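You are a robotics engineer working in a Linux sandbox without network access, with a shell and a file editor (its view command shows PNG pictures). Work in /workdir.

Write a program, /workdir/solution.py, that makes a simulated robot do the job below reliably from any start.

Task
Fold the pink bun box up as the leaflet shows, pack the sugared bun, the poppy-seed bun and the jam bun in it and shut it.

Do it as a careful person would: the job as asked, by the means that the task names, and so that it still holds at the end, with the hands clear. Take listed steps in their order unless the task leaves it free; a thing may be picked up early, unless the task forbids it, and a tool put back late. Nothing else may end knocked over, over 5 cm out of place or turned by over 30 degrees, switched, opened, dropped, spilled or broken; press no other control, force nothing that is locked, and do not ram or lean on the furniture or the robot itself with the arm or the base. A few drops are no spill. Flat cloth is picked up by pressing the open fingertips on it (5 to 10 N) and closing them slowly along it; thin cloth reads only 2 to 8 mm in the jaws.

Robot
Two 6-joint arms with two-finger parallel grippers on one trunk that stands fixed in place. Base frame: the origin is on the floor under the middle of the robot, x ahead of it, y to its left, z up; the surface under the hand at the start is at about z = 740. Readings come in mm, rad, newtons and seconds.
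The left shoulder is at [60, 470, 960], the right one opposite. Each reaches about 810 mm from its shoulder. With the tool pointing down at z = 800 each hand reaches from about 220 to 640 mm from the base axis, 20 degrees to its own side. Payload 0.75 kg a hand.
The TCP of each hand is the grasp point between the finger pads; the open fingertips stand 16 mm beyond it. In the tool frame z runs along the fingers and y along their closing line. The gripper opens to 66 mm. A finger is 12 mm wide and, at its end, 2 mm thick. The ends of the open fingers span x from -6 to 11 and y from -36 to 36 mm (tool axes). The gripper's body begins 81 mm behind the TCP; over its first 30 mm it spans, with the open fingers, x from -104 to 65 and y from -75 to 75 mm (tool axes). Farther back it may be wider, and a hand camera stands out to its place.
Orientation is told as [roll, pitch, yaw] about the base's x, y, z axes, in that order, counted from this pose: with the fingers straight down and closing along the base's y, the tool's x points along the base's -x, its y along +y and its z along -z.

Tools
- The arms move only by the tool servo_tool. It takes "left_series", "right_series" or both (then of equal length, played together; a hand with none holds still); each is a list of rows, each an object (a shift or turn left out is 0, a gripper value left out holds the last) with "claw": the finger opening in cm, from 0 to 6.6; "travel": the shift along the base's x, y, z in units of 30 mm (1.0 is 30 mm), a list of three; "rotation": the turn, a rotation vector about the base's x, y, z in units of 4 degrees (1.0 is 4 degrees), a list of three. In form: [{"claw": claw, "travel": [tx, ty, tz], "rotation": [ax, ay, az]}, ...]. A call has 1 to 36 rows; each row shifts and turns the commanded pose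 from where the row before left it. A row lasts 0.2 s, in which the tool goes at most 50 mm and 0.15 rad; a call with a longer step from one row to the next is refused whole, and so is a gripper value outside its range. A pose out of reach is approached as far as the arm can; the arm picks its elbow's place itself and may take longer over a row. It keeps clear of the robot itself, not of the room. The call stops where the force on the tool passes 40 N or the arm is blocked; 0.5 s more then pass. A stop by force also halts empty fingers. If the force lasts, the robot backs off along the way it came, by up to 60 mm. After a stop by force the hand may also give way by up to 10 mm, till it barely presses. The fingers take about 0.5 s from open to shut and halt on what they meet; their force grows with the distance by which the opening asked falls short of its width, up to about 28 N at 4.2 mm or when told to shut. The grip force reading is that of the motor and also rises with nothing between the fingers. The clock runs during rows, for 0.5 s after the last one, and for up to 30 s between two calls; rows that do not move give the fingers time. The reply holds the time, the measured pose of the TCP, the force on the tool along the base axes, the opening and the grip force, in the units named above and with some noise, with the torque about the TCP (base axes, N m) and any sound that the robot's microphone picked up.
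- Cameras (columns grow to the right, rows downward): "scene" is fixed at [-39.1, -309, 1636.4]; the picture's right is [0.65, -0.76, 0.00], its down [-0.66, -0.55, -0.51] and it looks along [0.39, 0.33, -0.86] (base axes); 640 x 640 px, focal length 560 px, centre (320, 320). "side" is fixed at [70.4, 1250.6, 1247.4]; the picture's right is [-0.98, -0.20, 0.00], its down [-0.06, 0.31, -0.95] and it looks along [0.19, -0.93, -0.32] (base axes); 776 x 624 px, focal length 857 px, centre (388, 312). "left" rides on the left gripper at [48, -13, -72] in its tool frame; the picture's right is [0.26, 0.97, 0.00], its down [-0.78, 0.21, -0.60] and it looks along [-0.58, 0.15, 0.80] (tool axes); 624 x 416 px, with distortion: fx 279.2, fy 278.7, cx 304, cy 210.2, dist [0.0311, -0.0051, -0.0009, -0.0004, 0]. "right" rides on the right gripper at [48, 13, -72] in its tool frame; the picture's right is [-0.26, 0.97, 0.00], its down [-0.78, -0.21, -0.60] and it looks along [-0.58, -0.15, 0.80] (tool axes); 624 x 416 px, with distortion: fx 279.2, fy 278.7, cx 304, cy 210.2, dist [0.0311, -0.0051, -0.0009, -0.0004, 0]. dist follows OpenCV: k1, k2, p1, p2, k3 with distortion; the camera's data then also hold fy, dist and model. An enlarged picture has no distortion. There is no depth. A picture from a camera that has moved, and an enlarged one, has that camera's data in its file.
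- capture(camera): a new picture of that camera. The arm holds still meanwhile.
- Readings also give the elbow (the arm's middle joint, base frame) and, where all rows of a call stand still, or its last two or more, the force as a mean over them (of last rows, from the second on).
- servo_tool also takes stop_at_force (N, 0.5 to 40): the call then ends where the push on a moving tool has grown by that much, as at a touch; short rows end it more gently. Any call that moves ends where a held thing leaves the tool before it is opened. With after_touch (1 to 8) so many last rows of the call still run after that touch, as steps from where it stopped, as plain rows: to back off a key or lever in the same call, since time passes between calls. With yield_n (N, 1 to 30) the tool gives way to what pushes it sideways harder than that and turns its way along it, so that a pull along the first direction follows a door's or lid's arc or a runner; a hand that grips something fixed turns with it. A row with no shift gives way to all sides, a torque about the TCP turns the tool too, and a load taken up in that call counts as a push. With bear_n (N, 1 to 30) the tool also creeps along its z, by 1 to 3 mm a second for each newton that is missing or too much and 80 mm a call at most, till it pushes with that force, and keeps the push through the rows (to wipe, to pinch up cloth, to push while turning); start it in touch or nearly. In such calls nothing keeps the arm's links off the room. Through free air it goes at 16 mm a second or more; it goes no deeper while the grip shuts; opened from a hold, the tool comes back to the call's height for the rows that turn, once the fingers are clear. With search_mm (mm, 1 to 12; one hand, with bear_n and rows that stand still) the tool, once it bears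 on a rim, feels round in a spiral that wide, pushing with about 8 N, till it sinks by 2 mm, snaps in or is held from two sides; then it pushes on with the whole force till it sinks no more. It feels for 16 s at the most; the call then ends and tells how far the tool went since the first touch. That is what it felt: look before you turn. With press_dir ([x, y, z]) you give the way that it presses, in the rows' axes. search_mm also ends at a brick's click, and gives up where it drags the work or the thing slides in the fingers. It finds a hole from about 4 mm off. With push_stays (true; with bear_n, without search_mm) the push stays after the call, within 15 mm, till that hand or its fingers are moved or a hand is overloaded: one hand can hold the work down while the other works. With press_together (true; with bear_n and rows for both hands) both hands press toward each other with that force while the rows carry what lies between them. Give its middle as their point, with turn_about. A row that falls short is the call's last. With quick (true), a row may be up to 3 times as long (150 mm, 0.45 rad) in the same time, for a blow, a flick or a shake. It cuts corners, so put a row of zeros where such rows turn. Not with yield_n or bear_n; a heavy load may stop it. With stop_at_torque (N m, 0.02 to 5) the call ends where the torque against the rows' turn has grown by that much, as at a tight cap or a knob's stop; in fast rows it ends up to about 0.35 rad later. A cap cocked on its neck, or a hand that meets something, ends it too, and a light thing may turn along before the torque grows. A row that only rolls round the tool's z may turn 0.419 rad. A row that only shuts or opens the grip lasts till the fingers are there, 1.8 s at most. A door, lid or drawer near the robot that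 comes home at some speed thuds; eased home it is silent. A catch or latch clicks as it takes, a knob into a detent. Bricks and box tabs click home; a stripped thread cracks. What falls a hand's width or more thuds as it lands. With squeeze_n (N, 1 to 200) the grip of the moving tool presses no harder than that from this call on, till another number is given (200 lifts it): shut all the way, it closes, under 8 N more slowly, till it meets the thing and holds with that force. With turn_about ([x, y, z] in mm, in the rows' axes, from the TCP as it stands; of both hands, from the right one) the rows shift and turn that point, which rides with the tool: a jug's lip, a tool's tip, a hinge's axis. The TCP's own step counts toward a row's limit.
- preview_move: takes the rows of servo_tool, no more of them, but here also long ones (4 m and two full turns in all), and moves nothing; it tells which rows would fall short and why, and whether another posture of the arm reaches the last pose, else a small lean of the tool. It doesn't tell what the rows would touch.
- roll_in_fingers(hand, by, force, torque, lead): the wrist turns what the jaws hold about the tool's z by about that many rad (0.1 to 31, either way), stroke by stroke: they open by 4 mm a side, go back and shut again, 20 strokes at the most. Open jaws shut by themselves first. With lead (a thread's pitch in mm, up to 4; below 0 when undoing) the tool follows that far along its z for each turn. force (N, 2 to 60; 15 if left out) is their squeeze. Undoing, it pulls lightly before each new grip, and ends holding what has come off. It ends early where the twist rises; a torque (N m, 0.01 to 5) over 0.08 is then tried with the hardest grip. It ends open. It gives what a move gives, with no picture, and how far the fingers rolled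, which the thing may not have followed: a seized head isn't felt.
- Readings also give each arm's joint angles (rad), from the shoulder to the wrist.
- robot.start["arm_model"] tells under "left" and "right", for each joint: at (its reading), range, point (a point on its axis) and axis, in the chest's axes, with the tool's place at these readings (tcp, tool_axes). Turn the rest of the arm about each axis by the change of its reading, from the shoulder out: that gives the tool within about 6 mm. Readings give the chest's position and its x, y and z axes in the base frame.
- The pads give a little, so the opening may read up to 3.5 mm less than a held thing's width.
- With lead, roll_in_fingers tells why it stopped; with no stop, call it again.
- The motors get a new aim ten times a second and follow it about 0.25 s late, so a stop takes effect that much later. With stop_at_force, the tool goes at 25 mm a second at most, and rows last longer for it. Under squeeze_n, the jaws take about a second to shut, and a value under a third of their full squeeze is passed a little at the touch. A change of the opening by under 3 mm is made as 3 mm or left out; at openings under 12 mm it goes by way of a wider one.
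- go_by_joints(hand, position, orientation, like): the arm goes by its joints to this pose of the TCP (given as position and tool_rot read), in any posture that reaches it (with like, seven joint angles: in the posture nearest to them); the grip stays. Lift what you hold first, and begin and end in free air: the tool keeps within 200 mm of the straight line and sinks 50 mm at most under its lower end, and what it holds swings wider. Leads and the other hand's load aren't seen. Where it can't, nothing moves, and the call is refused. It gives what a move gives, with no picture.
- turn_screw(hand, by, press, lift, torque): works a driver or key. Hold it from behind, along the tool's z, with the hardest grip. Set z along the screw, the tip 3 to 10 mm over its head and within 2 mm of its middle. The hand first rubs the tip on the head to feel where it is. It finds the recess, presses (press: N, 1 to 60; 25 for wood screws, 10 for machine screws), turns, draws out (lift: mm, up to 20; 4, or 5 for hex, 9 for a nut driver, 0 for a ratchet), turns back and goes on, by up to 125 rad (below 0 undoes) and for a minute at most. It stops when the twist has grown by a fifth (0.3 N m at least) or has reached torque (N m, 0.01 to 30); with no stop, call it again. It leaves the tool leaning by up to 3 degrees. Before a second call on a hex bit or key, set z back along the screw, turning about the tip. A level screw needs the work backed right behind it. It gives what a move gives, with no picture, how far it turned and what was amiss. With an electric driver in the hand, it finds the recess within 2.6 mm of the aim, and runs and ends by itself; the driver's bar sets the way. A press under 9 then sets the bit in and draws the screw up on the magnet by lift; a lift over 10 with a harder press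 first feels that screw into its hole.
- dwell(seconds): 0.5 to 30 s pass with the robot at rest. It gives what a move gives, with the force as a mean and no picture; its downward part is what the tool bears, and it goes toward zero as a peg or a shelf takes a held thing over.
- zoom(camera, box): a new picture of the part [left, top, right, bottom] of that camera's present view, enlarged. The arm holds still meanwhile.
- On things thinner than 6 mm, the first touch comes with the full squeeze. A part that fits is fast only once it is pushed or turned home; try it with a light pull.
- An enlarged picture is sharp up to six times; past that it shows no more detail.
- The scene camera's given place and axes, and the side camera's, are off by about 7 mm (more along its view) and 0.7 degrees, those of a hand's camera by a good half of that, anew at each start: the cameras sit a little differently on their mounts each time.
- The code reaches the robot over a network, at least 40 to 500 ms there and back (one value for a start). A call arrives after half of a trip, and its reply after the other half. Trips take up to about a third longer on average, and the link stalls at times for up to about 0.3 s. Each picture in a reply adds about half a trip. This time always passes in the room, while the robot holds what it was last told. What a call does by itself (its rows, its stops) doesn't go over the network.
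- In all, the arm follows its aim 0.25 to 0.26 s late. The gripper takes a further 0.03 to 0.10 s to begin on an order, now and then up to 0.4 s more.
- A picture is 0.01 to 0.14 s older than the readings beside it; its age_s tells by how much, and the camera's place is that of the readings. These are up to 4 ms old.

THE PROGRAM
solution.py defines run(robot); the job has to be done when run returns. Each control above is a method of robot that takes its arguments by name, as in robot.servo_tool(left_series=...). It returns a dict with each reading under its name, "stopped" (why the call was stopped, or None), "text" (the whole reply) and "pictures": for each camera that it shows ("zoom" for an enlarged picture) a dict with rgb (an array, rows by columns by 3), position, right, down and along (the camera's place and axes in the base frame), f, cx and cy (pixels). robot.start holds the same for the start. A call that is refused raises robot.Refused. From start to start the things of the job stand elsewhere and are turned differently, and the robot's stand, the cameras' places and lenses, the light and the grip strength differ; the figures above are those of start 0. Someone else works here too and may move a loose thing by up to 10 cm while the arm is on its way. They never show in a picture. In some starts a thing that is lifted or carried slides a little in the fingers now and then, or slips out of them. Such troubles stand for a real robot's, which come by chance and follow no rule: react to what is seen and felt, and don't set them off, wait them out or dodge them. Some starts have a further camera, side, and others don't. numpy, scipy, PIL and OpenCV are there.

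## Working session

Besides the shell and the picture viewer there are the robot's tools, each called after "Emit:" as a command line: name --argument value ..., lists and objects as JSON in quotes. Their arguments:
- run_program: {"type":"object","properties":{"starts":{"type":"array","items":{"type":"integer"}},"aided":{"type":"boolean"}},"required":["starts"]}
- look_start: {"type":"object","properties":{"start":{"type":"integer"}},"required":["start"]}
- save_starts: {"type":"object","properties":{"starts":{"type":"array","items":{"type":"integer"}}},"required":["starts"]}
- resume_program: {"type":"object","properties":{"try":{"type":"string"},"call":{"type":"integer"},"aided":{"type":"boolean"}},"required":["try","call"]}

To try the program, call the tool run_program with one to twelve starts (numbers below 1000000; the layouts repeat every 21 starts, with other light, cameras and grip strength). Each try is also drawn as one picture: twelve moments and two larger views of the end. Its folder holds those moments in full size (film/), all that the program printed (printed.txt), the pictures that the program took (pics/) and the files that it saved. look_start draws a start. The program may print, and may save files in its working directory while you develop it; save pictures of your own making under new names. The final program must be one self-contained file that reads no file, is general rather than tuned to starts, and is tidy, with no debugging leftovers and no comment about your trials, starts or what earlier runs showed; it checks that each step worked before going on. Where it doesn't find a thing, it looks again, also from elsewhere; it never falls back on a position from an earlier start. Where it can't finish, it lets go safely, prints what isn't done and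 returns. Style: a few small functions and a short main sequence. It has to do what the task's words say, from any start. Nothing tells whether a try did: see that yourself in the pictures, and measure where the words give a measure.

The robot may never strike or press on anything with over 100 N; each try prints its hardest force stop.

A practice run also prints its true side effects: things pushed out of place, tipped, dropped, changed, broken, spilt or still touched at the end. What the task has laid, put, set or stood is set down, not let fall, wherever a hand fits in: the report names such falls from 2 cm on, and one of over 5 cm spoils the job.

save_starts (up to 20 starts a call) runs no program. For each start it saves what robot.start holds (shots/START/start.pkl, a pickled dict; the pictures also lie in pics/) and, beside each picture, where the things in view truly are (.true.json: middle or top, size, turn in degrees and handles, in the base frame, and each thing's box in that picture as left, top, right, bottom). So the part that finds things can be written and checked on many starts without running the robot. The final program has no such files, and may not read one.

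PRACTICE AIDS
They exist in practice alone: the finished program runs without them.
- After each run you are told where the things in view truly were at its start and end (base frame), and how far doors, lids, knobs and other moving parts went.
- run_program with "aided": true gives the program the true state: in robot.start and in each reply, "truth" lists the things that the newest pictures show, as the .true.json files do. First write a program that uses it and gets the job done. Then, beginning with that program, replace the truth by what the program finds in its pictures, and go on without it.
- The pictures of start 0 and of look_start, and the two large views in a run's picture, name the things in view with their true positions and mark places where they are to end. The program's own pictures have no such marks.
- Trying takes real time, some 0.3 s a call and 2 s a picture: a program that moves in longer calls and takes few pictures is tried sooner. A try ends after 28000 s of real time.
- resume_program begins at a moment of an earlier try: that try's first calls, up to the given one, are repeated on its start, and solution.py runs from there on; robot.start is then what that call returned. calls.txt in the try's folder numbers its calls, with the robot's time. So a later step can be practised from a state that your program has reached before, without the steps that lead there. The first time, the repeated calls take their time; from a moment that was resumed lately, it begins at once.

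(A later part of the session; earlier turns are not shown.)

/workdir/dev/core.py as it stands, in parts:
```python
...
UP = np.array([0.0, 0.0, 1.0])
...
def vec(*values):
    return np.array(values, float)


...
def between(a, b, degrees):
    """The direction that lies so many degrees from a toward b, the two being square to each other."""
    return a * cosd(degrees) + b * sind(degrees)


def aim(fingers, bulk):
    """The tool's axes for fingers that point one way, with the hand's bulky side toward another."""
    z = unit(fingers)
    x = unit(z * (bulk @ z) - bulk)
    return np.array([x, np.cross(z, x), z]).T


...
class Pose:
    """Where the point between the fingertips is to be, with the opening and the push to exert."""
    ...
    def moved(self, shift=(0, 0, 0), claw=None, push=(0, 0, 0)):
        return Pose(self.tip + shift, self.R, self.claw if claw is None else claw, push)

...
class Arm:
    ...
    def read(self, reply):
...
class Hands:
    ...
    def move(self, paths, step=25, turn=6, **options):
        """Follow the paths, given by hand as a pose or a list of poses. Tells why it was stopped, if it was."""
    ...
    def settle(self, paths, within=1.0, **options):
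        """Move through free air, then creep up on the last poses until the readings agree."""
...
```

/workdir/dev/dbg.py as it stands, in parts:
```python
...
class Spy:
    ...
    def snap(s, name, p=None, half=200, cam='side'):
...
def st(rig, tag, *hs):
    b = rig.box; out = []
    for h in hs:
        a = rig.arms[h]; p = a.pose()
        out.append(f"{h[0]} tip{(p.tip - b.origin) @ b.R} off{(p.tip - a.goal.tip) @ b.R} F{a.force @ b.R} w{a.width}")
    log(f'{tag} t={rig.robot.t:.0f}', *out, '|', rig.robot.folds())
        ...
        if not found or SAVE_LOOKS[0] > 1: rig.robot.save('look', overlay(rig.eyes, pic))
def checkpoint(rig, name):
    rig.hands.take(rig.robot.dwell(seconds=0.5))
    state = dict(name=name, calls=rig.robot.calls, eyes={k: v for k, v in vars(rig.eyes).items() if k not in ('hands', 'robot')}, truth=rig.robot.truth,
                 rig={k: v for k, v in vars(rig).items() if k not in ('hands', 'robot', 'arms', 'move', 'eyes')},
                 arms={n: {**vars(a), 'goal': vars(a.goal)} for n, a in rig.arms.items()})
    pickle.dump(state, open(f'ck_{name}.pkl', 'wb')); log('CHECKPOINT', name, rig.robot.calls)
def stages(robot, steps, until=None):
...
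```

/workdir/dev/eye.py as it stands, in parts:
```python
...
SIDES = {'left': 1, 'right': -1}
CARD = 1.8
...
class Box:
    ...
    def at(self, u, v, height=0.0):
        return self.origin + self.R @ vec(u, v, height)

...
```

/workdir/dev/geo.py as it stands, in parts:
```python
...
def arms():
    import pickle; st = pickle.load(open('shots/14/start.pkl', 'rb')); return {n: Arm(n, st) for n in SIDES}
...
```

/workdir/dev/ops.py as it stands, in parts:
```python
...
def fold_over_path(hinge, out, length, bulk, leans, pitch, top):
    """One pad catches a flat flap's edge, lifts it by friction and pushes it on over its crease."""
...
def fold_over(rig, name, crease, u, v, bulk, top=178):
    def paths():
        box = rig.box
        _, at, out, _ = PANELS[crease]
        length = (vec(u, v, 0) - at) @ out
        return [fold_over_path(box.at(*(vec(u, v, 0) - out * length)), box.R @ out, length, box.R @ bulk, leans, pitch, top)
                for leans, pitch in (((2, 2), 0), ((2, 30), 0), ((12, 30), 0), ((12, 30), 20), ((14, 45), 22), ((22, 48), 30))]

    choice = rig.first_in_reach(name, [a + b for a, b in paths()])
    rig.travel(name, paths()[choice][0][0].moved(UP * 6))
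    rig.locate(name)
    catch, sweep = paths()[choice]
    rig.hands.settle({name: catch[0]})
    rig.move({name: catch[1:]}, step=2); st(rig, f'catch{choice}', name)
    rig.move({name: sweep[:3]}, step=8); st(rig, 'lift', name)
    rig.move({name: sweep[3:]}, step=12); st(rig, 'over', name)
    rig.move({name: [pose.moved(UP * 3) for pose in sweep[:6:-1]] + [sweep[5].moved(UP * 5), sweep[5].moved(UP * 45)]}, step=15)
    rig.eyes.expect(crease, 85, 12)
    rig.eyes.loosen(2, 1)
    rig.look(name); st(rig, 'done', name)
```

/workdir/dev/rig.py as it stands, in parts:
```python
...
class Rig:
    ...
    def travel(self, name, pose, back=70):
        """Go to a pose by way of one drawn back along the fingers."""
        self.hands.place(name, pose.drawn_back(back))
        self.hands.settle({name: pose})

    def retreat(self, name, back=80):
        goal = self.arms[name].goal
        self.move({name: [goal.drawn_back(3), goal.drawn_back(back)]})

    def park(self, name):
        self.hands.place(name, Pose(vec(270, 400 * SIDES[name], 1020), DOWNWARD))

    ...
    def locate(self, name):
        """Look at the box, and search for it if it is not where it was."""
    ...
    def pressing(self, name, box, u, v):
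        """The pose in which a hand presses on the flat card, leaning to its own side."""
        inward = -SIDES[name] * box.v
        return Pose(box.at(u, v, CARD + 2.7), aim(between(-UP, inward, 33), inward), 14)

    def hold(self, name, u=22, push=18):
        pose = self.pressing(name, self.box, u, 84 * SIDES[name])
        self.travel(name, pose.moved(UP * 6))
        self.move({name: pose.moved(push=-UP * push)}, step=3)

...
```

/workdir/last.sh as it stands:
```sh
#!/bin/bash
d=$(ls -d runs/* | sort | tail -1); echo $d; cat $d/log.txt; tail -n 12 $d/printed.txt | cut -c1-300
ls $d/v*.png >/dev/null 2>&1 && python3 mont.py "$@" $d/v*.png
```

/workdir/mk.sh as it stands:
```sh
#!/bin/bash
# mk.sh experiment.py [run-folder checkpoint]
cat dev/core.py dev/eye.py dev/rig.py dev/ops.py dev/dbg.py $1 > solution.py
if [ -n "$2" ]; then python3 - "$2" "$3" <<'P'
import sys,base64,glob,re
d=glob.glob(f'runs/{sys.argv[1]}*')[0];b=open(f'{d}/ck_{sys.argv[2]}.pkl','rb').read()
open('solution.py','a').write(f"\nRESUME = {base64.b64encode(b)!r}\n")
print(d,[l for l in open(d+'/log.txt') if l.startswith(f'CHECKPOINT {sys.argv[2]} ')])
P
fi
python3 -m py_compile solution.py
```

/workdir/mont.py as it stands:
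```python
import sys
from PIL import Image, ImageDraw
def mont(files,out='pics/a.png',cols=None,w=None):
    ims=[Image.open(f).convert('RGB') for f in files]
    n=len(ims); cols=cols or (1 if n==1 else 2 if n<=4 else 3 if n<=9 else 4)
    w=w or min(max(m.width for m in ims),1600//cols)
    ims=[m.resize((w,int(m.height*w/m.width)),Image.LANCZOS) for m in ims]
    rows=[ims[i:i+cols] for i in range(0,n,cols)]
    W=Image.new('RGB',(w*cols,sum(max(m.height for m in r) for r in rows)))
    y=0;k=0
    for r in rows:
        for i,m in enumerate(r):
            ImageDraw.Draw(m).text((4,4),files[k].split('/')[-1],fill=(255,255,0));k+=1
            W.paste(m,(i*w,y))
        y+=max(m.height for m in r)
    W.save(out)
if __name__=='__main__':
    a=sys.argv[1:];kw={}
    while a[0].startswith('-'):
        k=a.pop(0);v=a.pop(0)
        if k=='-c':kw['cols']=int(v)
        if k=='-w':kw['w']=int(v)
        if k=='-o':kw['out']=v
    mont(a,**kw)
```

View /workdir/pics/a.png

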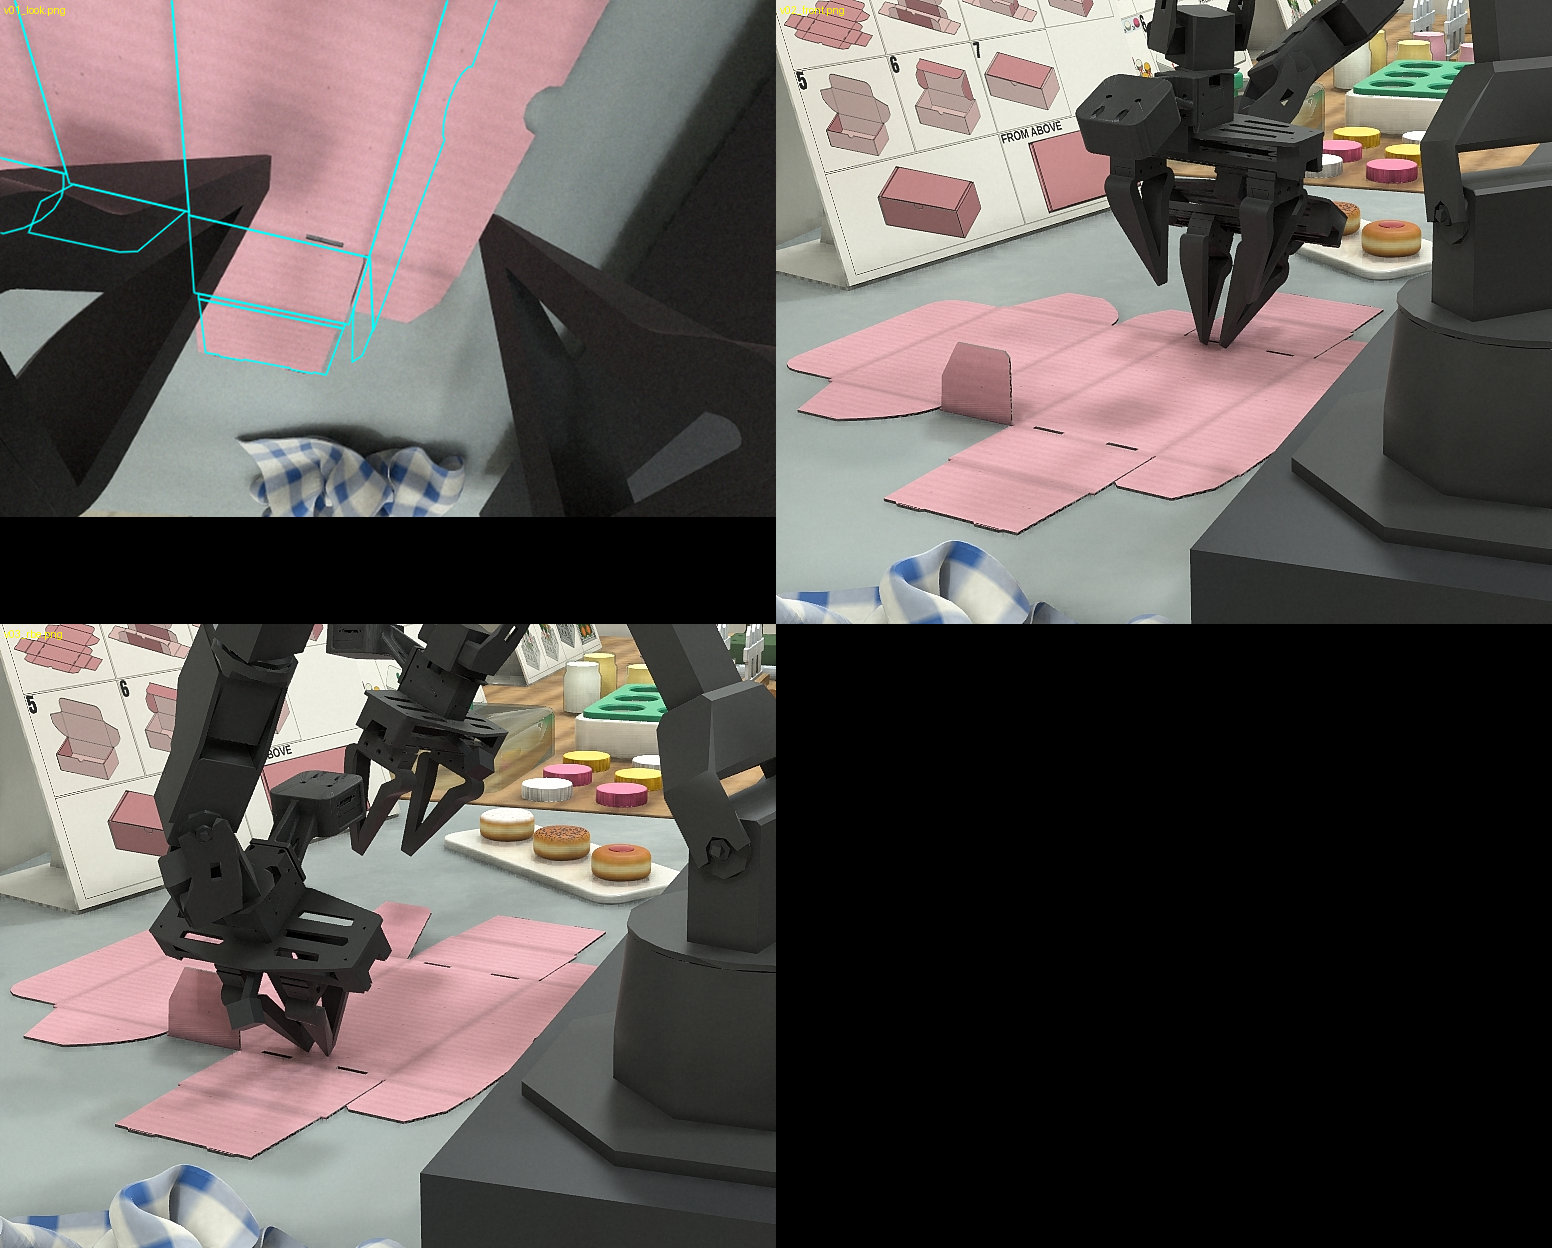

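```bash
cd /workdir; sed -i 's/1600\/\/cols/1200\/\/cols/' mont.py; cat > dev/s2.py <<'E'


def s_front(rig):
    rig.retreat('left', 30); name = 'left'
    for trial, (P, lean, slow) in enumerate(((6, 2, 1), (4, 14, 1))):
        def path():
            box = rig.box
            return fold_over_path(box.at(-53.5, 28), -box.u, 61.2, box.v, (lean, lean), 0, 178)
        rig.travel(name, path()[0][0].moved(UP * 6)); rig.locate(name)
        catch, sweep = path(); box = rig.box
        rig.hands.settle({name: catch[0]})
        for c in catch[1:3] + [catch[3].moved(push=box.u * P - UP * 3)]:
            rig.move({name: c}, step=2); st(rig, 'catch', name)
        base = catch[3]
        for a in (0, 1, 2, 3.5, 5, 8, 12, 18, 25):
            d = between(-box.u, UP, a)
            rig.move({name: base.moved((d + box.u) * 61.2, push=-d * P)}); st(rig, f'a{a}', name)
        rig.move({name: rig.arms[name].goal.moved(-box.u * 10)}); st(rig, 'rel', name)
        rig.retreat(name, 30)
def run(robot):
    stages(robot, [('survey', 0), ('lbe', 0), ('front', s_front)])
E
./mk.sh dev/s2.py 019 lbe
```

```text
runs/019_start10 ['CHECKPOINT lbe 58\n']
```

Emit:
resume_program --try "019_start10" --call 58 --aided true

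```text
start 10: the program ran to its end; ended at 127 s after 26 calls; force stops 0; side effects: bb box is still touched; picture: runs/020_start10/film.png
truly, at the start (base frame, mm): pink bun box middle [320.0, 189.0, 741.0], turned -112.0 degrees; sugared bun middle [425.0, -267.0, 762.0], turned -126.0 degrees; pink bun box inside top [324.0, 188.0, 742.0], turned -112.0 degrees; poppy-seed bun middle [357.0, -216.0, 762.0], turned -57.0 degrees; jam bun middle [289.0, -165.0, 762.0], turned 14.0 degrees; bun platter middle [357.0, -216.0, 745.0], turned 54.0 degrees; pink bun box right inner wall middle [244.0, 1.0, 741.0], turned to 0.0 degrees (shut 90.0, open 0.0); pink bun box right outer wall middle [269.0, 62.0, 741.0], turned to -0.0 degrees (shut 90.0, open 0.0); pink bun box right front ear middle [196.0, 102.0, 741.0], turned to -0.0 degrees (shut 90.0, open 0.0); pink bun box right wall top middle [256.0, 31.0, 741.0], turned to 0.0 degrees (shut 90.0, open 0.0); pink bun box right back ear middle [349.0, 40.0, 741.0], turned to 0.0 degrees (shut 90.0, open 0.0); pink bun box front wall middle [242.0, 221.0, 741.0], turned to 0.0 degrees (shut 90.0, open 0.0); pink bun box right lid wing middle [432.0, 14.0, 741.0], turned to 0.0 degrees (shut 90.0, open 0.0); pink bun box back wall middle [399.0, 157.0, 741.0], turned to -0.0 degrees (shut 90.0, open 0.0); pink bun box lid middle [476.0, 126.0, 741.0], turned to -0.0 degrees (shut 90.0, open 0.0); pink bun box left front ear middle [291.0, 338.0, 741.0], turned to -0.0 degrees (shut 90.0, open 0.0)
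truly, at the end (base frame, mm): pink bun box middle [351.0, 192.0, 741.0], turned -101.0 degrees; sugared bun middle [425.0, -267.0, 762.0], turned -126.0 degrees; pink bun box inside top [355.0, 192.0, 742.0], turned -101.0 degrees; poppy-seed bun middle [357.0, -216.0, 762.0], turned -57.0 degrees; jam bun middle [289.0, -165.0, 762.0], turned 14.0 degrees; pink bun box front wall middle [269.0, 209.0, 741.0], turned to 0.9 degrees (shut 90.0, open 0.0); pink bun box right outer wall middle [325.0, 58.0, 741.0], turned to 0.0 degrees (shut 90.0, open 0.0); pink bun box right back ear middle [408.0, 52.0, 741.0], turned to 0.1 degrees (shut 90.0, open 0.0); pink bun box right wall top middle [318.0, 25.0, 741.0], turned to -0.0 degrees (shut 90.0, open 0.0); pink bun box left front ear middle [295.0, 333.0, 741.0], turned to 0.0 degrees (shut 90.0, open 0.0); pink bun box right front ear middle [245.0, 84.0, 741.0], turned to 0.0 degrees (shut 90.0, open 0.0); pink bun box right inner wall middle [312.0, -7.0, 741.0], turned to -0.0 degrees (shut 90.0, open 0.0); pink bun box back wall middle [434.0, 176.0, 741.0], turned to 0.0 degrees (shut 90.0, open 0.0); pink bun box left outer wall middle [378.0, 327.0, 741.0], turned to 0.0 degrees (shut 90.0, open 0.0); pink bun box right lid wing middle [494.0, 41.0, 741.0], turned to 0.0 degrees (shut 90.0, open 0.0); pink bun box lid middle [516.0, 160.0, 741.0], turned to -0.0 degrees (shut 90.0, open 0.0)
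truly, parts that move: pink bun box right inner wall turns from 90 (shut) to 0 (open) degrees: 0 at the start, 0 to 0 on the way, -0 at the end; pink bun box right outer wall turns from 90 (shut) to 0 (open) degrees: -0 at the start, -0 to 0.1 on the way, 0 at the end; pink bun box right front ear turns from 90 (shut) to 0 (open) degrees: -0 at the start, -0 to -0 on the way, 0 at the end; pink bun box right wall top turns from 90 (shut) to 0 (open) degrees: 0 at the start, 0 to 0 on the way, -0 at the end; pink bun box right back ear turns from 90 (shut) to 0 (open) degrees: 0 at the start, 0 to 0.1 on the way, 0.1 at the end; pink bun box front wall turns from 90 (shut) to 0 (open) degrees: 0 at the start, 0 to 3.2 on the way, 0.9 at the end; pink bun box right lid wing turns from 90 (shut) to 0 (open) degrees: 0 at the start, 0 to 0 on the way, 0 at the end; pink bun box back wall turns from 90 (shut) to 0 (open) degrees: -0 at the start, -0 to 0.1 on the way, 0 at the end
```

```bash
cd /workdir; ./last.sh
```

```text
runs/020_start10
== front
catch t=106 l tip[-85.8  28.8   1.1] off[-1.1  0.8 -0.2] F[-2.4  1.5  2.2] w66.0 | [349.0, 193.0, 741.0] -10 t0 lbe?=91
catch t=108 l tip[-85.2  28.7   1.1] off[-3.4  0.7 -0.2] F[-5.9  0.6  4.9] w65.0 | [349.0, 193.0, 741.0] -10 t0 lbe?=91
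catch t=109 l tip[-80.6  29.9   1.1] off[ 1.1  1.9 -0.1] F[-5.7  1.1 -0.3] w66.0 | [350.0, 193.0, 741.0] -11 t0 lbe?=91
a0 t=110 l tip[-79.5  30.6   1.3] off[2.2 2.6 0. ] F[-4.9  1.1  2.1] w66.0 | [350.0, 193.0, 741.0] -11 t0 lbe?=91
a1 t=112 l tip[-79.1  31.    1.6] off[ 2.6  3.  -0.7] F[-3.8  0.9 -0.5] w66.0 | [351.0, 193.0, 741.0] -11 t0 lbe?=91
a2 t=113 l tip[-78.9  31.2   2.7] off[ 2.8  3.2 -0.7] F[-4.3  2.9 -2. ] w66.0 | [351.0, 192.0, 741.0] -11 t0 front=1 lbe?=91
a3.5 t=114 l tip[-79.1  30.9   5. ] off[2.5 2.9 0.1] F[-3.5  0.6 -1.1] w66.0 | [351.0, 192.0, 741.0] -11 t0 front=3 lbe?=91
a5 t=116 l tip[-77.7  30.2   5.9] off[ 3.8  2.2 -0.7] F[-2.2  0.7 -1.5] w66.0 | [351.0, 192.0, 741.0] -11 t0 front=1 lbe?=91
a8 t=117 l tip[-75.1  29.4  10.2] off[6.  1.4 0.5] F[-2.3  0.9  0.3] w66.0 | [351.0, 192.0, 741.0] -11 t0 front=1 lbe?=91
a12 t=118 l tip[-74.2  29.5  14.5] off[6.2 1.5 0.5] F[-1.3  0.7 -2. ] w66.0 | [351.0, 192.0, 741.0] -11 t0 front=1 lbe?=91
a18 t=119 l tip[-71.2  27.   20.6] off[ 7.5 -1.   0.5] F[ 0.5 -1.3 -2.9] w66.0 | [351.0, 192.0, 741.0] -11 t0 front=1 lbe?=91
a25 t=121 l tip[-71.2  29.6  27. ] off[ 4.8  1.6 -0. ] F[-1.9 -0.7 -1.8] w66.0 | [351.0, 192.0, 741.0] -11 t0 front=1 lbe?=91
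rel t=122 l tip[-84.2  27.4  27.7] off[ 1.7 -0.6  0.6] F[ 0.7 -1.2 -1.3] w66.0 | [351.0, 192.0, 741.0] -11 t0 front=1 lbe?=91
  TEXT 126.3 left hand out of reach, approached as far as the arm can: row 3 (row 3: the arm would meet the robot's body; short by 4.0 mm and 0.0 rad)
Traceback (most recent call last):
  File "solution.py", line 840, in stages
    log('==', n); f(rig); checkpoint(rig, n)
                  ~^^^^^
  File "solution.py", line 856, in s_front
    rig.travel(name, path()[0][0].moved(UP * 6)); rig.locate(name)
    ~~~~~~~~~~^^^^^^^^^^^^^^^^^^^^^^^^^^^^^^^^^^
  File "solution.py", line 624, in travel
    self.hands.settle({name: pose})
    ~~~~~~~~~~~~~~~~~^^^^^^^^^^^^^^
  File "solution.py", line 268, in settle
    stopped = self.move(paths, **options)
  File "solution.py", line 258, in move
    raise Trouble('an arm cannot go where it has to')
<run_path>.Trouble: an arm cannot go where it has to
```

```bash
cd /workdir; cat > dev/s3.py <<'E'


def pinch(rig, name, u, v, out, bulk, N=18, S=8, top=40, fine=True):
    robot = rig.robot
    def at(a, about_inner=True, gap=0.0, up=0.0, down=0.0, inward=0.0, claw=66, w=66):
        box = rig.box; o = box.R @ out
        across = between(o, UP, a)
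        R = aim(between(-UP, o, a), box.R @ bulk)
        edge = box.at(u, v) + o * gap
        tip = edge - o * 66 + UP * CARD + across * w / 2 if about_inner else edge - across * 33
        return Pose(tip + UP * up, R, claw, -UP * down - o * inward)
    rig.travel(name, at(-4, False, 4, 12)); rig.locate(name)
    rig.hands.settle({name: at(-4, False, 4, 5)})
    rig.move({name: [at(-4, False, 3, down=3), at(-4, False, -1.5, down=3, inward=3)]}, step=2); st(rig, 'slid', name)
    rig.move({name: [at(-1.5, False, -1.5, down=3, inward=1), at(-1, False, -1.5, down=N)]}); st(rig, 'pressed', name)
    rig.move({name: [rig.arms[name].goal.moved(claw=0, push=-UP * N)]}, squeeze_n=S); st(rig, 'squeezed', name)
    robot.capture(camera=name)
    for a in ((0, 1, 2, 4, 7, 12, 20, 30, top) if fine else (3, top)):
        stop = rig.move({name: at(a, True, -1.5, down=N, claw=0)}, turn=3); st(rig, f'a{a}', name)
        if stop: break
    rig.move({name: rig.arms[name].goal.moved(claw=66, push=-UP * 5)}, squeeze_n=200)
    rig.retreat(name, 70); robot.capture(camera='scene'); st(rig, 'free', name)
def s_front(rig):
    rig.retreat('left', 30); rig.retreat('right', 120); rig.park('right')
    pinch(rig, 'left', -114.7, 28, vec(-1, 0, 0), vec(0, 1, 0))
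    pinch(rig, 'left', 0, 231, vec(0, 1, 0), vec(1, 0, 0), S=6)
    rig.robot.snap('p', rig.box.at(0, 0, 60), 260)
def run(robot):
    stages(robot, [('survey', 0), ('lbe', 0), ('front', s_front)])
E
./mk.sh dev/s3.py 019 lbe
```

```text
runs/019_start10 ['CHECKPOINT lbe 58\n']
```

Emit:
resume_program --try "019_start10" --call 58 --aided true

```text
start 10: the program ran to its end; ended at 186 s after 51 calls; force stops 0; side effects: none; picture: runs/021_start10/film.png
truly, at the start (base frame, mm): pink bun box middle [320.0, 189.0, 741.0], turned -112.0 degrees; sugared bun middle [425.0, -267.0, 762.0], turned -126.0 degrees; pink bun box inside top [324.0, 188.0, 742.0], turned -112.0 degrees; poppy-seed bun middle [357.0, -216.0, 762.0], turned -57.0 degrees; jam bun middle [289.0, -165.0, 762.0], turned 14.0 degrees; bun platter middle [357.0, -216.0, 745.0], turned 54.0 degrees; pink bun box right inner wall middle [244.0, 1.0, 741.0], turned to 0.0 degrees (shut 90.0, open 0.0); pink bun box right outer wall middle [269.0, 62.0, 741.0], turned to -0.0 degrees (shut 90.0, open 0.0); pink bun box right front ear middle [196.0, 102.0, 741.0], turned to -0.0 degrees (shut 90.0, open 0.0); pink bun box right wall top middle [256.0, 31.0, 741.0], turned to 0.0 degrees (shut 90.0, open 0.0); pink bun box right back ear middle [349.0, 40.0, 741.0], turned to 0.0 degrees (shut 90.0, open 0.0); pink bun box front wall middle [242.0, 221.0, 741.0], turned to 0.0 degrees (shut 90.0, open 0.0); pink bun box right lid wing middle [432.0, 14.0, 741.0], turned to 0.0 degrees (shut 90.0, open 0.0); pink bun box back wall middle [399.0, 157.0, 741.0], turned to -0.0 degrees (shut 90.0, open 0.0); pink bun box lid middle [476.0, 126.0, 741.0], turned to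 -0.0 degrees (shut 90.0, open 0.0); pink bun box left front ear middle [291.0, 338.0, 741.0], turned to -0.0 degrees (shut 90.0, open 0.0)
truly, at the end (base frame, mm): pink bun box middle [355.0, 186.0, 741.0], turned -99.0 degrees; sugared bun middle [425.0, -267.0, 762.0], turned -126.0 degrees; pink bun box inside top [359.0, 185.0, 742.0], turned -99.0 degrees; poppy-seed bun middle [357.0, -216.0, 762.0], turned -57.0 degrees; jam bun middle [289.0, -165.0, 762.0], turned 14.0 degrees; pink bun box left outer wall middle [377.0, 321.0, 741.0], turned to -0.0 degrees (shut 90.0, open 0.0); pink bun box left wall top middle [383.0, 354.0, 741.0], turned to 0.9 degrees (shut 90.0, open 0.0); pink bun box left inner wall middle [388.0, 385.0, 749.0], turned to 13.5 degrees (shut 90.0, open 0.0); pink bun box left back ear middle [453.0, 274.0, 765.0], turned to 90.6 degrees (shut 90.0, open 0.0); pink bun box left front ear middle [294.0, 325.0, 745.0], turned to 0.0 degrees (shut 90.0, open 0.0); pink bun box front wall middle [272.0, 200.0, 745.0], turned to 6.9 degrees (shut 90.0, open 0.0); pink bun box back wall middle [438.0, 172.0, 741.0], turned to -0.0 degrees (shut 90.0, open 0.0); pink bun box left lid wing middle [541.0, 277.0, 741.0], turned to 0.2 degrees (shut 90.0, open 0.0); pink bun box lid middle [520.0, 159.0, 741.0], turned to 0.0 degrees (shut 90.0, open 0.0); pink bun box right outer wall middle [332.0, 51.0, 741.0], turned to 0.1 degrees (shut 90.0, open 0.0); pink bun box right front ear middle [253.0, 74.0, 745.0], turned to -0.0 degrees (shut 90.0, open 0.0)
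truly, parts that move: pink bun box right inner wall turns from 90 (shut) to 0 (open) degrees: 0 at the start, 0 to 0 on the way, -0 at the end; pink bun box right outer wall turns from 90 (shut) to 0 (open) degrees: -0 at the start, -0 to 0.1 on the way, 0.1 at the end; pink bun box right front ear turns from 90 (shut) to 0 (open) degrees: -0 at the start, -0 to -0 on the way, -0 at the end; pink bun box right wall top turns from 90 (shut) to 0 (open) degrees: 0 at the start, 0 to 0 on the way, -0 at the end; pink bun box right back ear turns from 90 (shut) to 0 (open) degrees: 0 at the start, 0 to 0.1 on the way, 0 at the end; pink bun box front wall turns from 90 (shut) to 0 (open) degrees: 0 at the start, 0 to 22.1 on the way, 6.9 at the end; pink bun box right lid wing turns from 90 (shut) to 0 (open) degrees: 0 at the start, 0 to 0 on the way, 0 at the end; pink bun box back wall turns from 90 (shut) to 0 (open) degrees: -0 at the start, -0.1 to -0 on the way, -0 at the end
```

```bash
cd /workdir; ./last.sh
```

```text
runs/021_start10
== front
slid t=113 l tip[-78.4  30.4   3.1] off[1.9 2.4 0.8] F[-3.1  2.9  2.9] w66.0 | [352.0, 192.0, 741.0] -10 t0 lbe=91
pressed t=115 l tip[-78.7  29.9   1. ] off[1.5 1.9 0.5] F[-3.2  3.8 21.9] w65.6 | [352.0, 192.0, 741.0] -10 t0 lbe=91
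squeezed t=126 l tip[-78.4  29.5   1.2] off[1.8 1.5 0.6] F[-0.3  2.2 18.3] w64.8 | [352.0, 192.0, 741.0] -10 t0 lbe=91
a0 t=128 l tip[-78.5  29.4   1.8] off[ 1.7  1.4 -0. ] F[-1.5  2.3 14.3] w65.0 | [352.0, 192.0, 741.0] -10 t0 front=1 lbe=91
a1 t=129 l tip[-78.3  29.4   2.2] off[ 1.9  1.4 -0.2] F[-0.7  1.4 15.6] w64.8 | [352.0, 192.0, 741.0] -10 t0 front=2 lbe=91
a2 t=130 l tip[-78.3  29.2   3.2] off[1.9 1.2 0.2] F[ 0.4  2.5 12.4] w64.8 | [352.0, 192.0, 741.0] -10 t0 front=3 lbe=91
a4 t=132 l tip[-78.3  29.3   4. ] off[ 1.9  1.3 -0.1] F[-1.4  1.4 11.6] w64.8 | [352.0, 192.0, 741.0] -10 t0 front=5 lbe=91
a7 t=133 l tip[-78.2  29.3   5.5] off[ 1.8  1.3 -0.4] F[-1.2  1.6 14.1] w64.8 | [352.0, 192.0, 741.0] -10 t0 front=8 lbe=91
a12 t=134 l tip[-77.5  29.    8.5] off[ 1.9  1.  -0.2] F[ 0.9  0.5 16.5] w64.4 | [352.0, 192.0, 741.0] -10 t0 front=14 lbe=91
a20 t=136 l tip[-76.   28.9  13. ] off[ 2.2  0.9 -0.1] F[ 0.8 -0.6 17.7] w64.0 | [352.0, 192.0, 741.0] -10 t0 front=22 lbe=91
a30 t=138 l tip[-69.8  30.2  14.4] off[ 6.   2.2 -3.9] F[ 1.6 -0.5  4.3] w46.2 | [349.0, 193.0, 741.0] -10 t0 front=7 lbe=91
a40 t=140 l tip[-72.9  32.2  10.7] off[ -0.5   4.2 -12.3] F[-2.4  0.2  0.2] w17.6 | [339.0, 196.0, 741.0] -10 t0 front=7 lbe=91
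free t=143 l tip[-29.1  30.6  74.3] off[-1.7  2.6 -2.4] F[ 0.8 -0.5 -1.4] w66.0 | [354.0, 190.0, 741.0] -10 t0 front=7 lbe=91
slid t=153 l tip[  0.2 200.6   2.3] off[ 0.2  4.  -0. ] F[0.5 4.  3.8] w66.0 | [354.0, 190.0, 741.0] -10 t0 front=7 lbe=91
pressed t=155 l tip[ -0.2 195.4   0.7] off[-0.2 -1.1  0.1] F[-4.  -1.3 19.2] w66.0 | [354.0, 186.0, 741.0] -10 t0 front=7 lbe=91 lt=2
squeezed t=166 l tip[ -0.2 195.2   0.8] off[-0.2 -1.3  0.2] F[-2.4 -0.7 15.7] w65.2 | [355.0, 186.0, 741.0] -10 t0 front=7 lbe=91 lt=2
a0 t=168 l tip[ -0.2 195.1   1.3] off[-0.2 -1.4 -0.5] F[-1.  -1.7 13.5] w65.2 | [355.0, 186.0, 741.0] -10 t0 front=7 lbe=91 lt=2 li=1
a1 t=169 l tip[ -0.2 195.3   1.7] off[-0.2 -1.2 -0.7] F[-1.8 -1.7 13.5] w65.2 | [355.0, 186.0, 741.0] -10 t0 front=7 lbe=91 lt=2 li=2
a2 t=170 l tip[ -0.2 195.2   2.7] off[-0.2 -1.2 -0.3] F[ 1.6 -0.5 12.5] w65.2 | [355.0, 186.0, 741.0] -10 t0 front=7 lbe=91 lt=3 li=2
a4 t=172 l tip[ -0.3 195.3   3.8] off[-0.3 -1.2 -0.3] F[-1.2 -0.4 12.2] w65.2 | [355.0, 186.0, 741.0] -10 t0 front=7 lbe=91 lt=4 li=3
a7 t=173 l tip[ -0.2 195.2   5.1] off[-0.2 -1.  -0.7] F[-0.  -1.  14.8] w65.0 | [355.0, 186.0, 741.0] -10 t0 front=7 lbe=91 lt=5 li=5
a12 t=174 l tip[  0.1 194.5   8.1] off[ 0.1 -1.3 -0.6] F[-2.6 -0.4 16.7] w64.8 | [355.0, 186.0, 741.0] -10 t0 front=7 lbe=91 lt=8 li=8
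a20 t=176 l tip[  0.2 193.4  12.4] off[ 0.2 -1.1 -0.6] F[-4.1  0.4 18.3] w64.6 | [355.0, 187.0, 741.0] -9 t0 front=7 lbe=91 lt=11 li=12
a30 t=178 l tip[  0.4 190.6  17.6] off[ 0.4 -1.5 -0.7] F[-1.5  1.  18. ] w64.0 | [355.0, 186.0, 741.0] -9 t0 front=7 lbe=91 lt=13 li=21
a40 t=180 l tip[  0.3 188.9  21.8] off[ 0.3  0.1 -1.2] F[ 0.7  0.8 11.2] w60.6 | [355.0, 186.0, 741.0] -9 t0 front=7 lbe=91 lt=8 li=36
free t=184 l tip[ -1.8 144.7  76.7] off[-1.8  0.9  0.1] F[-3.8  2.6 -1.5] w65.6 | [355.0, 186.0, 741.0] -9 t0 front=7 lbe=91 lt=1 li=14
CHECKPOINT front 109
```

```bash
cd /workdir; python3 - <<'E'
s=open('dev/ops.py').read()
s=s.replace('''    rig.move({name: sweep[:3]}, step=8); st(rig, 'lift', name)
    rig.move({name: sweep[3:]}, step=12); st(rig, 'over', name)
''','''    steps(rig, name, sweep, step=8)
''')
open('dev/ops.py','w').write(s)
s=open('dev/dbg.py').read()
s=s.replace("def checkpoint","""FINE = [False]
def steps(rig, name, path, snaps=(), **kw):
    if not FINE[0]:
        stop = rig.move({name: path}, **kw); st(rig, 'path', name); return stop
    rig.robot.capture(camera='side')
    for i, p in enumerate(path):
        stop = rig.move({name: p}, **kw); st(rig, f' {i}', name)
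        if i in snaps or (FINE[0] is not True and i in FINE[0]): rig.robot.snap(f'p{i}', p.tip + UP * 20, 120)
        if stop: return stop
def checkpoint""")
open('dev/dbg.py','w').write(s)
s=open('dev/rig.py').read()
s=s.replace("def hold(self, name, u=22, push=18):\n        pose = self.pressing(name, self.box, u, 84 * SIDES[name])","def hold(self, name, u=22, v=84, push=18):\n        pose = self.pressing(name, self.box, u, v * SIDES[name])")
open('dev/rig.py','w').write(s)
E
cat > dev/s4.py <<'E'


def s_rbe(rig):
    rig.retreat('left', 30); rig.retreat('right', 120); rig.park('right'); rig.hold('left', -10, 70); st(rig, 'hold', 'left')
    FINE[0] = (4, 6, 7)
    fold_over(rig, 'right', 'right back ear', 79, -151.8, vec(1, 0, 0))
def s_front(rig):
    rig.retreat('right', 30); rig.retreat('left', 120); rig.park('left'); rig.hold('right', 26, 72, 28); st(rig, 'hold', 'right')
    FINE[0] = (12,)
    fold_over(rig, 'left', 'front', -114.7, 22, vec(0, 1, 0))
def run(robot):
    stages(robot, [('survey', 0), ('lbe', 0), ('rbe', s_rbe), ('front', s_front)])
E
./mk.sh dev/s4.py 019 lbe
```

```text
runs/019_start10 ['CHECKPOINT lbe 58\n']
```

Emit:
resume_program --try "019_start10" --call 58 --aided true

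```text
start 10: the program ran to its end; ended at 196 s after 68 calls; force stops 0; side effects: bb box is still touched; picture: runs/022_start10/film.png
truly, at the start (base frame, mm): pink bun box middle [320.0, 189.0, 741.0], turned -112.0 degrees; sugared bun middle [425.0, -267.0, 762.0], turned -126.0 degrees; pink bun box inside top [324.0, 188.0, 742.0], turned -112.0 degrees; poppy-seed bun middle [357.0, -216.0, 762.0], turned -57.0 degrees; jam bun middle [289.0, -165.0, 762.0], turned 14.0 degrees; bun platter middle [357.0, -216.0, 745.0], turned 54.0 degrees; pink bun box right inner wall middle [244.0, 1.0, 741.0], turned to 0.0 degrees (shut 90.0, open 0.0); pink bun box right outer wall middle [269.0, 62.0, 741.0], turned to -0.0 degrees (shut 90.0, open 0.0); pink bun box right front ear middle [196.0, 102.0, 741.0], turned to -0.0 degrees (shut 90.0, open 0.0); pink bun box right wall top middle [256.0, 31.0, 741.0], turned to 0.0 degrees (shut 90.0, open 0.0); pink bun box right back ear middle [349.0, 40.0, 741.0], turned to 0.0 degrees (shut 90.0, open 0.0); pink bun box front wall middle [242.0, 221.0, 741.0], turned to 0.0 degrees (shut 90.0, open 0.0); pink bun box right lid wing middle [432.0, 14.0, 741.0], turned to 0.0 degrees (shut 90.0, open 0.0); pink bun box back wall middle [399.0, 157.0, 741.0], turned to -0.0 degrees (shut 90.0, open 0.0); pink bun box lid middle [476.0, 126.0, 741.0], turned to -0.0 degrees (shut 90.0, open 0.0); pink bun box left front ear middle [291.0, 338.0, 741.0], turned to -0.0 degrees (shut 90.0, open 0.0)
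truly, at the end (base frame, mm): pink bun box middle [351.0, 193.0, 741.0], turned -100.0 degrees; sugared bun middle [425.0, -267.0, 762.0], turned -126.0 degrees; pink bun box inside top [355.0, 192.0, 742.0], turned -100.0 degrees; poppy-seed bun middle [357.0, -216.0, 762.0], turned -57.0 degrees; jam bun middle [289.0, -165.0, 762.0], turned 14.0 degrees; pink bun box right outer wall middle [327.0, 58.0, 741.0], turned to 0.0 degrees (shut 90.0, open 0.0); pink bun box right back ear middle [410.0, 54.0, 741.0], turned to 0.2 degrees (shut 90.0, open 0.0); pink bun box right wall top middle [321.0, 25.0, 741.0], turned to -0.0 degrees (shut 90.0, open 0.0); pink bun box back wall middle [434.0, 178.0, 741.0], turned to 0.0 degrees (shut 90.0, open 0.0); pink bun box front wall middle [268.0, 208.0, 741.0], turned to -0.0 degrees (shut 90.0, open 0.0); pink bun box right inner wall middle [315.0, -7.0, 741.0], turned to -0.0 degrees (shut 90.0, open 0.0); pink bun box left front ear middle [292.0, 333.0, 741.0], turned to 0.0 degrees (shut 90.0, open 0.0); pink bun box right lid wing middle [496.0, 45.0, 741.0], turned to 0.0 degrees (shut 90.0, open 0.0); pink bun box left outer wall middle [375.0, 328.0, 741.0], turned to 0.2 degrees (shut 90.0, open 0.0); pink bun box lid middle [516.0, 164.0, 741.0], turned to -0.0 degrees (shut 90.0, open 0.0); pink bun box left back ear middle [451.0, 280.0, 765.0], turned to 90.7 degrees (shut 90.0, open 0.0)
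truly, parts that move: pink bun box right inner wall turns from 90 (shut) to 0 (open) degrees: 0 at the start, 0 to 0 on the way, -0 at the end; pink bun box right outer wall turns from 90 (shut) to 0 (open) degrees: -0 at the start, -0 to 0.2 on the way, 0 at the end; pink bun box right front ear turns from 90 (shut) to 0 (open) degrees: -0 at the start, -0 to -0 on the way, 0 at the end; pink bun box right wall top turns from 90 (shut) to 0 (open) degrees: 0 at the start, 0 to 0 on the way, -0 at the end; pink bun box right back ear turns from 90 (shut) to 0 (open) degrees: 0 at the start, 0 to 5.1 on the way, 0.2 at the end; pink bun box front wall turns from 90 (shut) to 0 (open) degrees: 0 at the start, 0 to 10.8 on the way, -0 at the end; pink bun box right lid wing turns from 90 (shut) to 0 (open) degrees: 0 at the start, 0 to 0 on the way, 0 at the end; pink bun box back wall turns from 90 (shut) to 0 (open) degrees: -0 at the start, -0 to -0 on the way, 0 at the end
```

```bash
cd /workdir; ./last.sh
```

```text
runs/022_start10
== rbe
hold t=109 l tip[-11.6  70.9   4.5] off[-1.6  0.9 -0. ] F[-4.   1.  18.9] w14.0 | [349.0, 192.0, 741.0] -10 t0 lbe=91
catch4 t=119 r tip[  78.5 -119.6    9.6] off[-0.5  0.2 -0.7] F[ 0.9 -3.9  3.2] w66.0 | [349.0, 192.0, 741.0] -10 t0 lbe=91
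 0 t=121 r tip[  79.7 -118.6   14.4] off[ 0.7  0.3 -4.6] F[ 4.9  6.  -2.9] w66.0 | [350.0, 193.0, 741.0] -10 t0 lbe=91 rbe=5
 1 t=123 r tip[  65.5 -107.3   28.6] off[-13.5   9.4   1.1] F[1.2 2.2 0.5] w66.0 | [350.0, 193.0, 741.0] -10 t0 lbe=91
 2 t=124 r tip[  65.5 -105.8   34.8] off[-13.5   7.   -0.5] F[-2.4 -7.6 -0.2] w66.0 | [350.0, 193.0, 741.0] -10 t0 lbe=91
 3 t=126 r tip[  67.5 -102.5   37. ] off[-11.5   5.1  -5.4] F[ 2.2  7.4 -1.1] w66.0 | [350.0, 193.0, 741.0] -10 t0 lbe=91
 4 t=127 r tip[ 67.9 -98.9  44.9] off[-11.1   2.4  -3.7] F[0.9 4.6 0.7] w66.0 | [350.0, 193.0, 741.0] -10 t0 lbe=91
 5 t=130 r tip[ 75.5 -92.9  37.7] off[-3.5  1.1  0.6] F[ 1.6  7.3 -0.7] w66.0 | [350.0, 193.0, 741.0] -10 t0 lbe=91
 6 t=131 r tip[ 78.6 -85.3  41. ] off[-0.4 -0.4 -3.6] F[ 2.7  5.2 -2.2] w66.0 | [350.0, 193.0, 741.0] -10 t0 lbe=91
 7 t=133 r tip[ 79.  -76.5  45.5] off[ 0.  -1.2 -3.2] F[ 2.5  6.1 -0.8] w66.0 | [350.0, 193.0, 741.0] -10 t0 lbe=91
 8 t=135 r tip[ 78.5 -67.   47.1] off[-0.5 -0.4 -2.2] F[ 1.6  6.1 -1. ] w66.0 | [350.0, 193.0, 741.0] -10 t0 lbe=91
 9 t=136 r tip[ 77.1 -59.7  45.2] off[-1.9 -0.1 -1.9] F[-0.3  1.5 -0.6] w66.0 | [350.0, 193.0, 741.0] -10 t0 lbe=91
 10 t=138 r tip[ 78.4 -54.6  40. ] off[-0.6  0.5 -2.6] F[ 1.1  4.4 -2.5] w66.0 | [350.0, 192.0, 741.0] -10 t0 lbe=91
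 11 t=139 r tip[ 79.  -54.3  34.4] off[ 0.  -0.9 -2.4] F[ 0.8  1.8 -1.4] w66.0 | [350.0, 192.0, 741.0] -10 t0 lbe=91
 12 t=140 r tip[ 77.3 -53.6  28.9] off[-1.7  1.1 -1.8] F[ 1.   5.3 -1.7] w66.0 | [350.0, 192.0, 741.0] -10 t0 lbe=91
done t=144 r tip[ 78.4 -92.   81.6] off[ 1.2  2.8 -0.6] F[ 2.7  6.5 -0.8] w66.0 | [350.0, 192.0, 741.0] -10 t0 lbe=91
CHECKPOINT rbe 94
== front
hold t=161 r tip[ 25.8 -73.3   4.6] off[-0.2 -1.3  0.1] F[ 0.2  0.5 25.8] w13.8 | [350.0, 193.0, 741.0] -10 t0 lbe=91
catch0 t=171 l tip[-80.7  23.8   1. ] off[ 1.   1.8 -0.3] F[-6.   0.   3.5] w66.0 | [350.0, 193.0, 741.0] -10 t0 lbe?=91
 0 t=172 l tip[-79.3  24.3  12.7] off[ 0.9  2.3 -2.1] F[-3.4  0.2 -2.9] w66.0 | [351.0, 193.0, 741.0] -10 t0 front=11 lbe?=91
 1 t=174 l tip[-67.7  21.9  28. ] off[ 8.  -0.1  0.3] F[ 0.5 -1.1 -1.2] w66.0 | [351.0, 193.0, 741.0] -10 t0 lbe?=91
 2 t=175 l tip[-63.2  23.8  38.7] off[ 5.3  1.8 -0.6] F[-2.5  1.9 -1. ] w66.0 | [351.0, 193.0, 741.0] -10 t0 lbe?=91
 3 t=177 l tip[-54.4  23.4  47.9] off[ 4.4  1.4 -1. ] F[ 0.2 -1.1  0.5] w66.0 | [351.0, 193.0, 741.0] -10 t0 lbe?=91
 4 t=178 l tip[-45.4  23.2  53.7] off[ 1.9  1.2 -2.5] F[ 0.  -0.3 -0.5] w66.0 | [351.0, 193.0, 741.0] -10 t0 lbe=91
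 5 t=180 l tip[-39.3  21.8  39.4] off[ 1.8 -0.2 -0.1] F[0.3 0.  0.2] w66.0 | [351.0, 193.0, 741.0] -10 t0 lbe=91
 6 t=181 l tip[-28.7  22.   40.8] off[ 0.5 -0.  -2. ] F[-2.2  1.1  0. ] w66.0 | [351.0, 193.0, 741.0] -10 t0 lbe=91
 7 t=183 l tip[-19.   22.5  41.5] off[-1.5  0.5 -1. ] F[-3.3  2.5  0.3] w66.0 | [351.0, 193.0, 741.0] -10 t0 lbe=91
 8 t=184 l tip[-6.  20.4 37.4] off[ 0.8 -1.6 -1.5] F[ 0.9 -1.2  0.3] w66.0 | [351.0, 193.0, 741.0] -10 t0 lbe=91
 9 t=186 l tip[ 0.7 22.3 31.9] off[-1.2  0.3 -0.7] F[-2.8  2.1 -0.2] w66.0 | [351.0, 193.0, 741.0] -10 t0 lbe=91
 10 t=187 l tip[ 7.4 21.8 23.4] off[-0.7 -0.2 -1. ] F[-0.3  0.1 -0.1] w66.0 | [351.0, 193.0, 741.0] -10 t0 lbe=91
 11 t=189 l tip[11.3 21.8 14.6] off[-0.1 -0.2 -0.7] F[-1.2  0.8 -0.4] w66.0 | [351.0, 193.0, 741.0] -10 t0 lbe=91
 12 t=190 l tip[11.4 22.2  5.2] off[-0.2  0.2 -0.7] F[-1.4  1.1  0.4] w66.0 | [351.0, 193.0, 741.0] -10 t0 lbe=91
   look left False 50 / 104 [348.1 192.9  -9.3] front=85 lbe=94 rbe=80
done t=194 l tip[-39.5  21.6  83.4] off[ 1.6 -0.4 -1.1] F[-0.5  2.3  0.1] w66.0 | [351.0, 193.0, 741.0] -10 t0 lbe?=91
CHECKPOINT front 126
```

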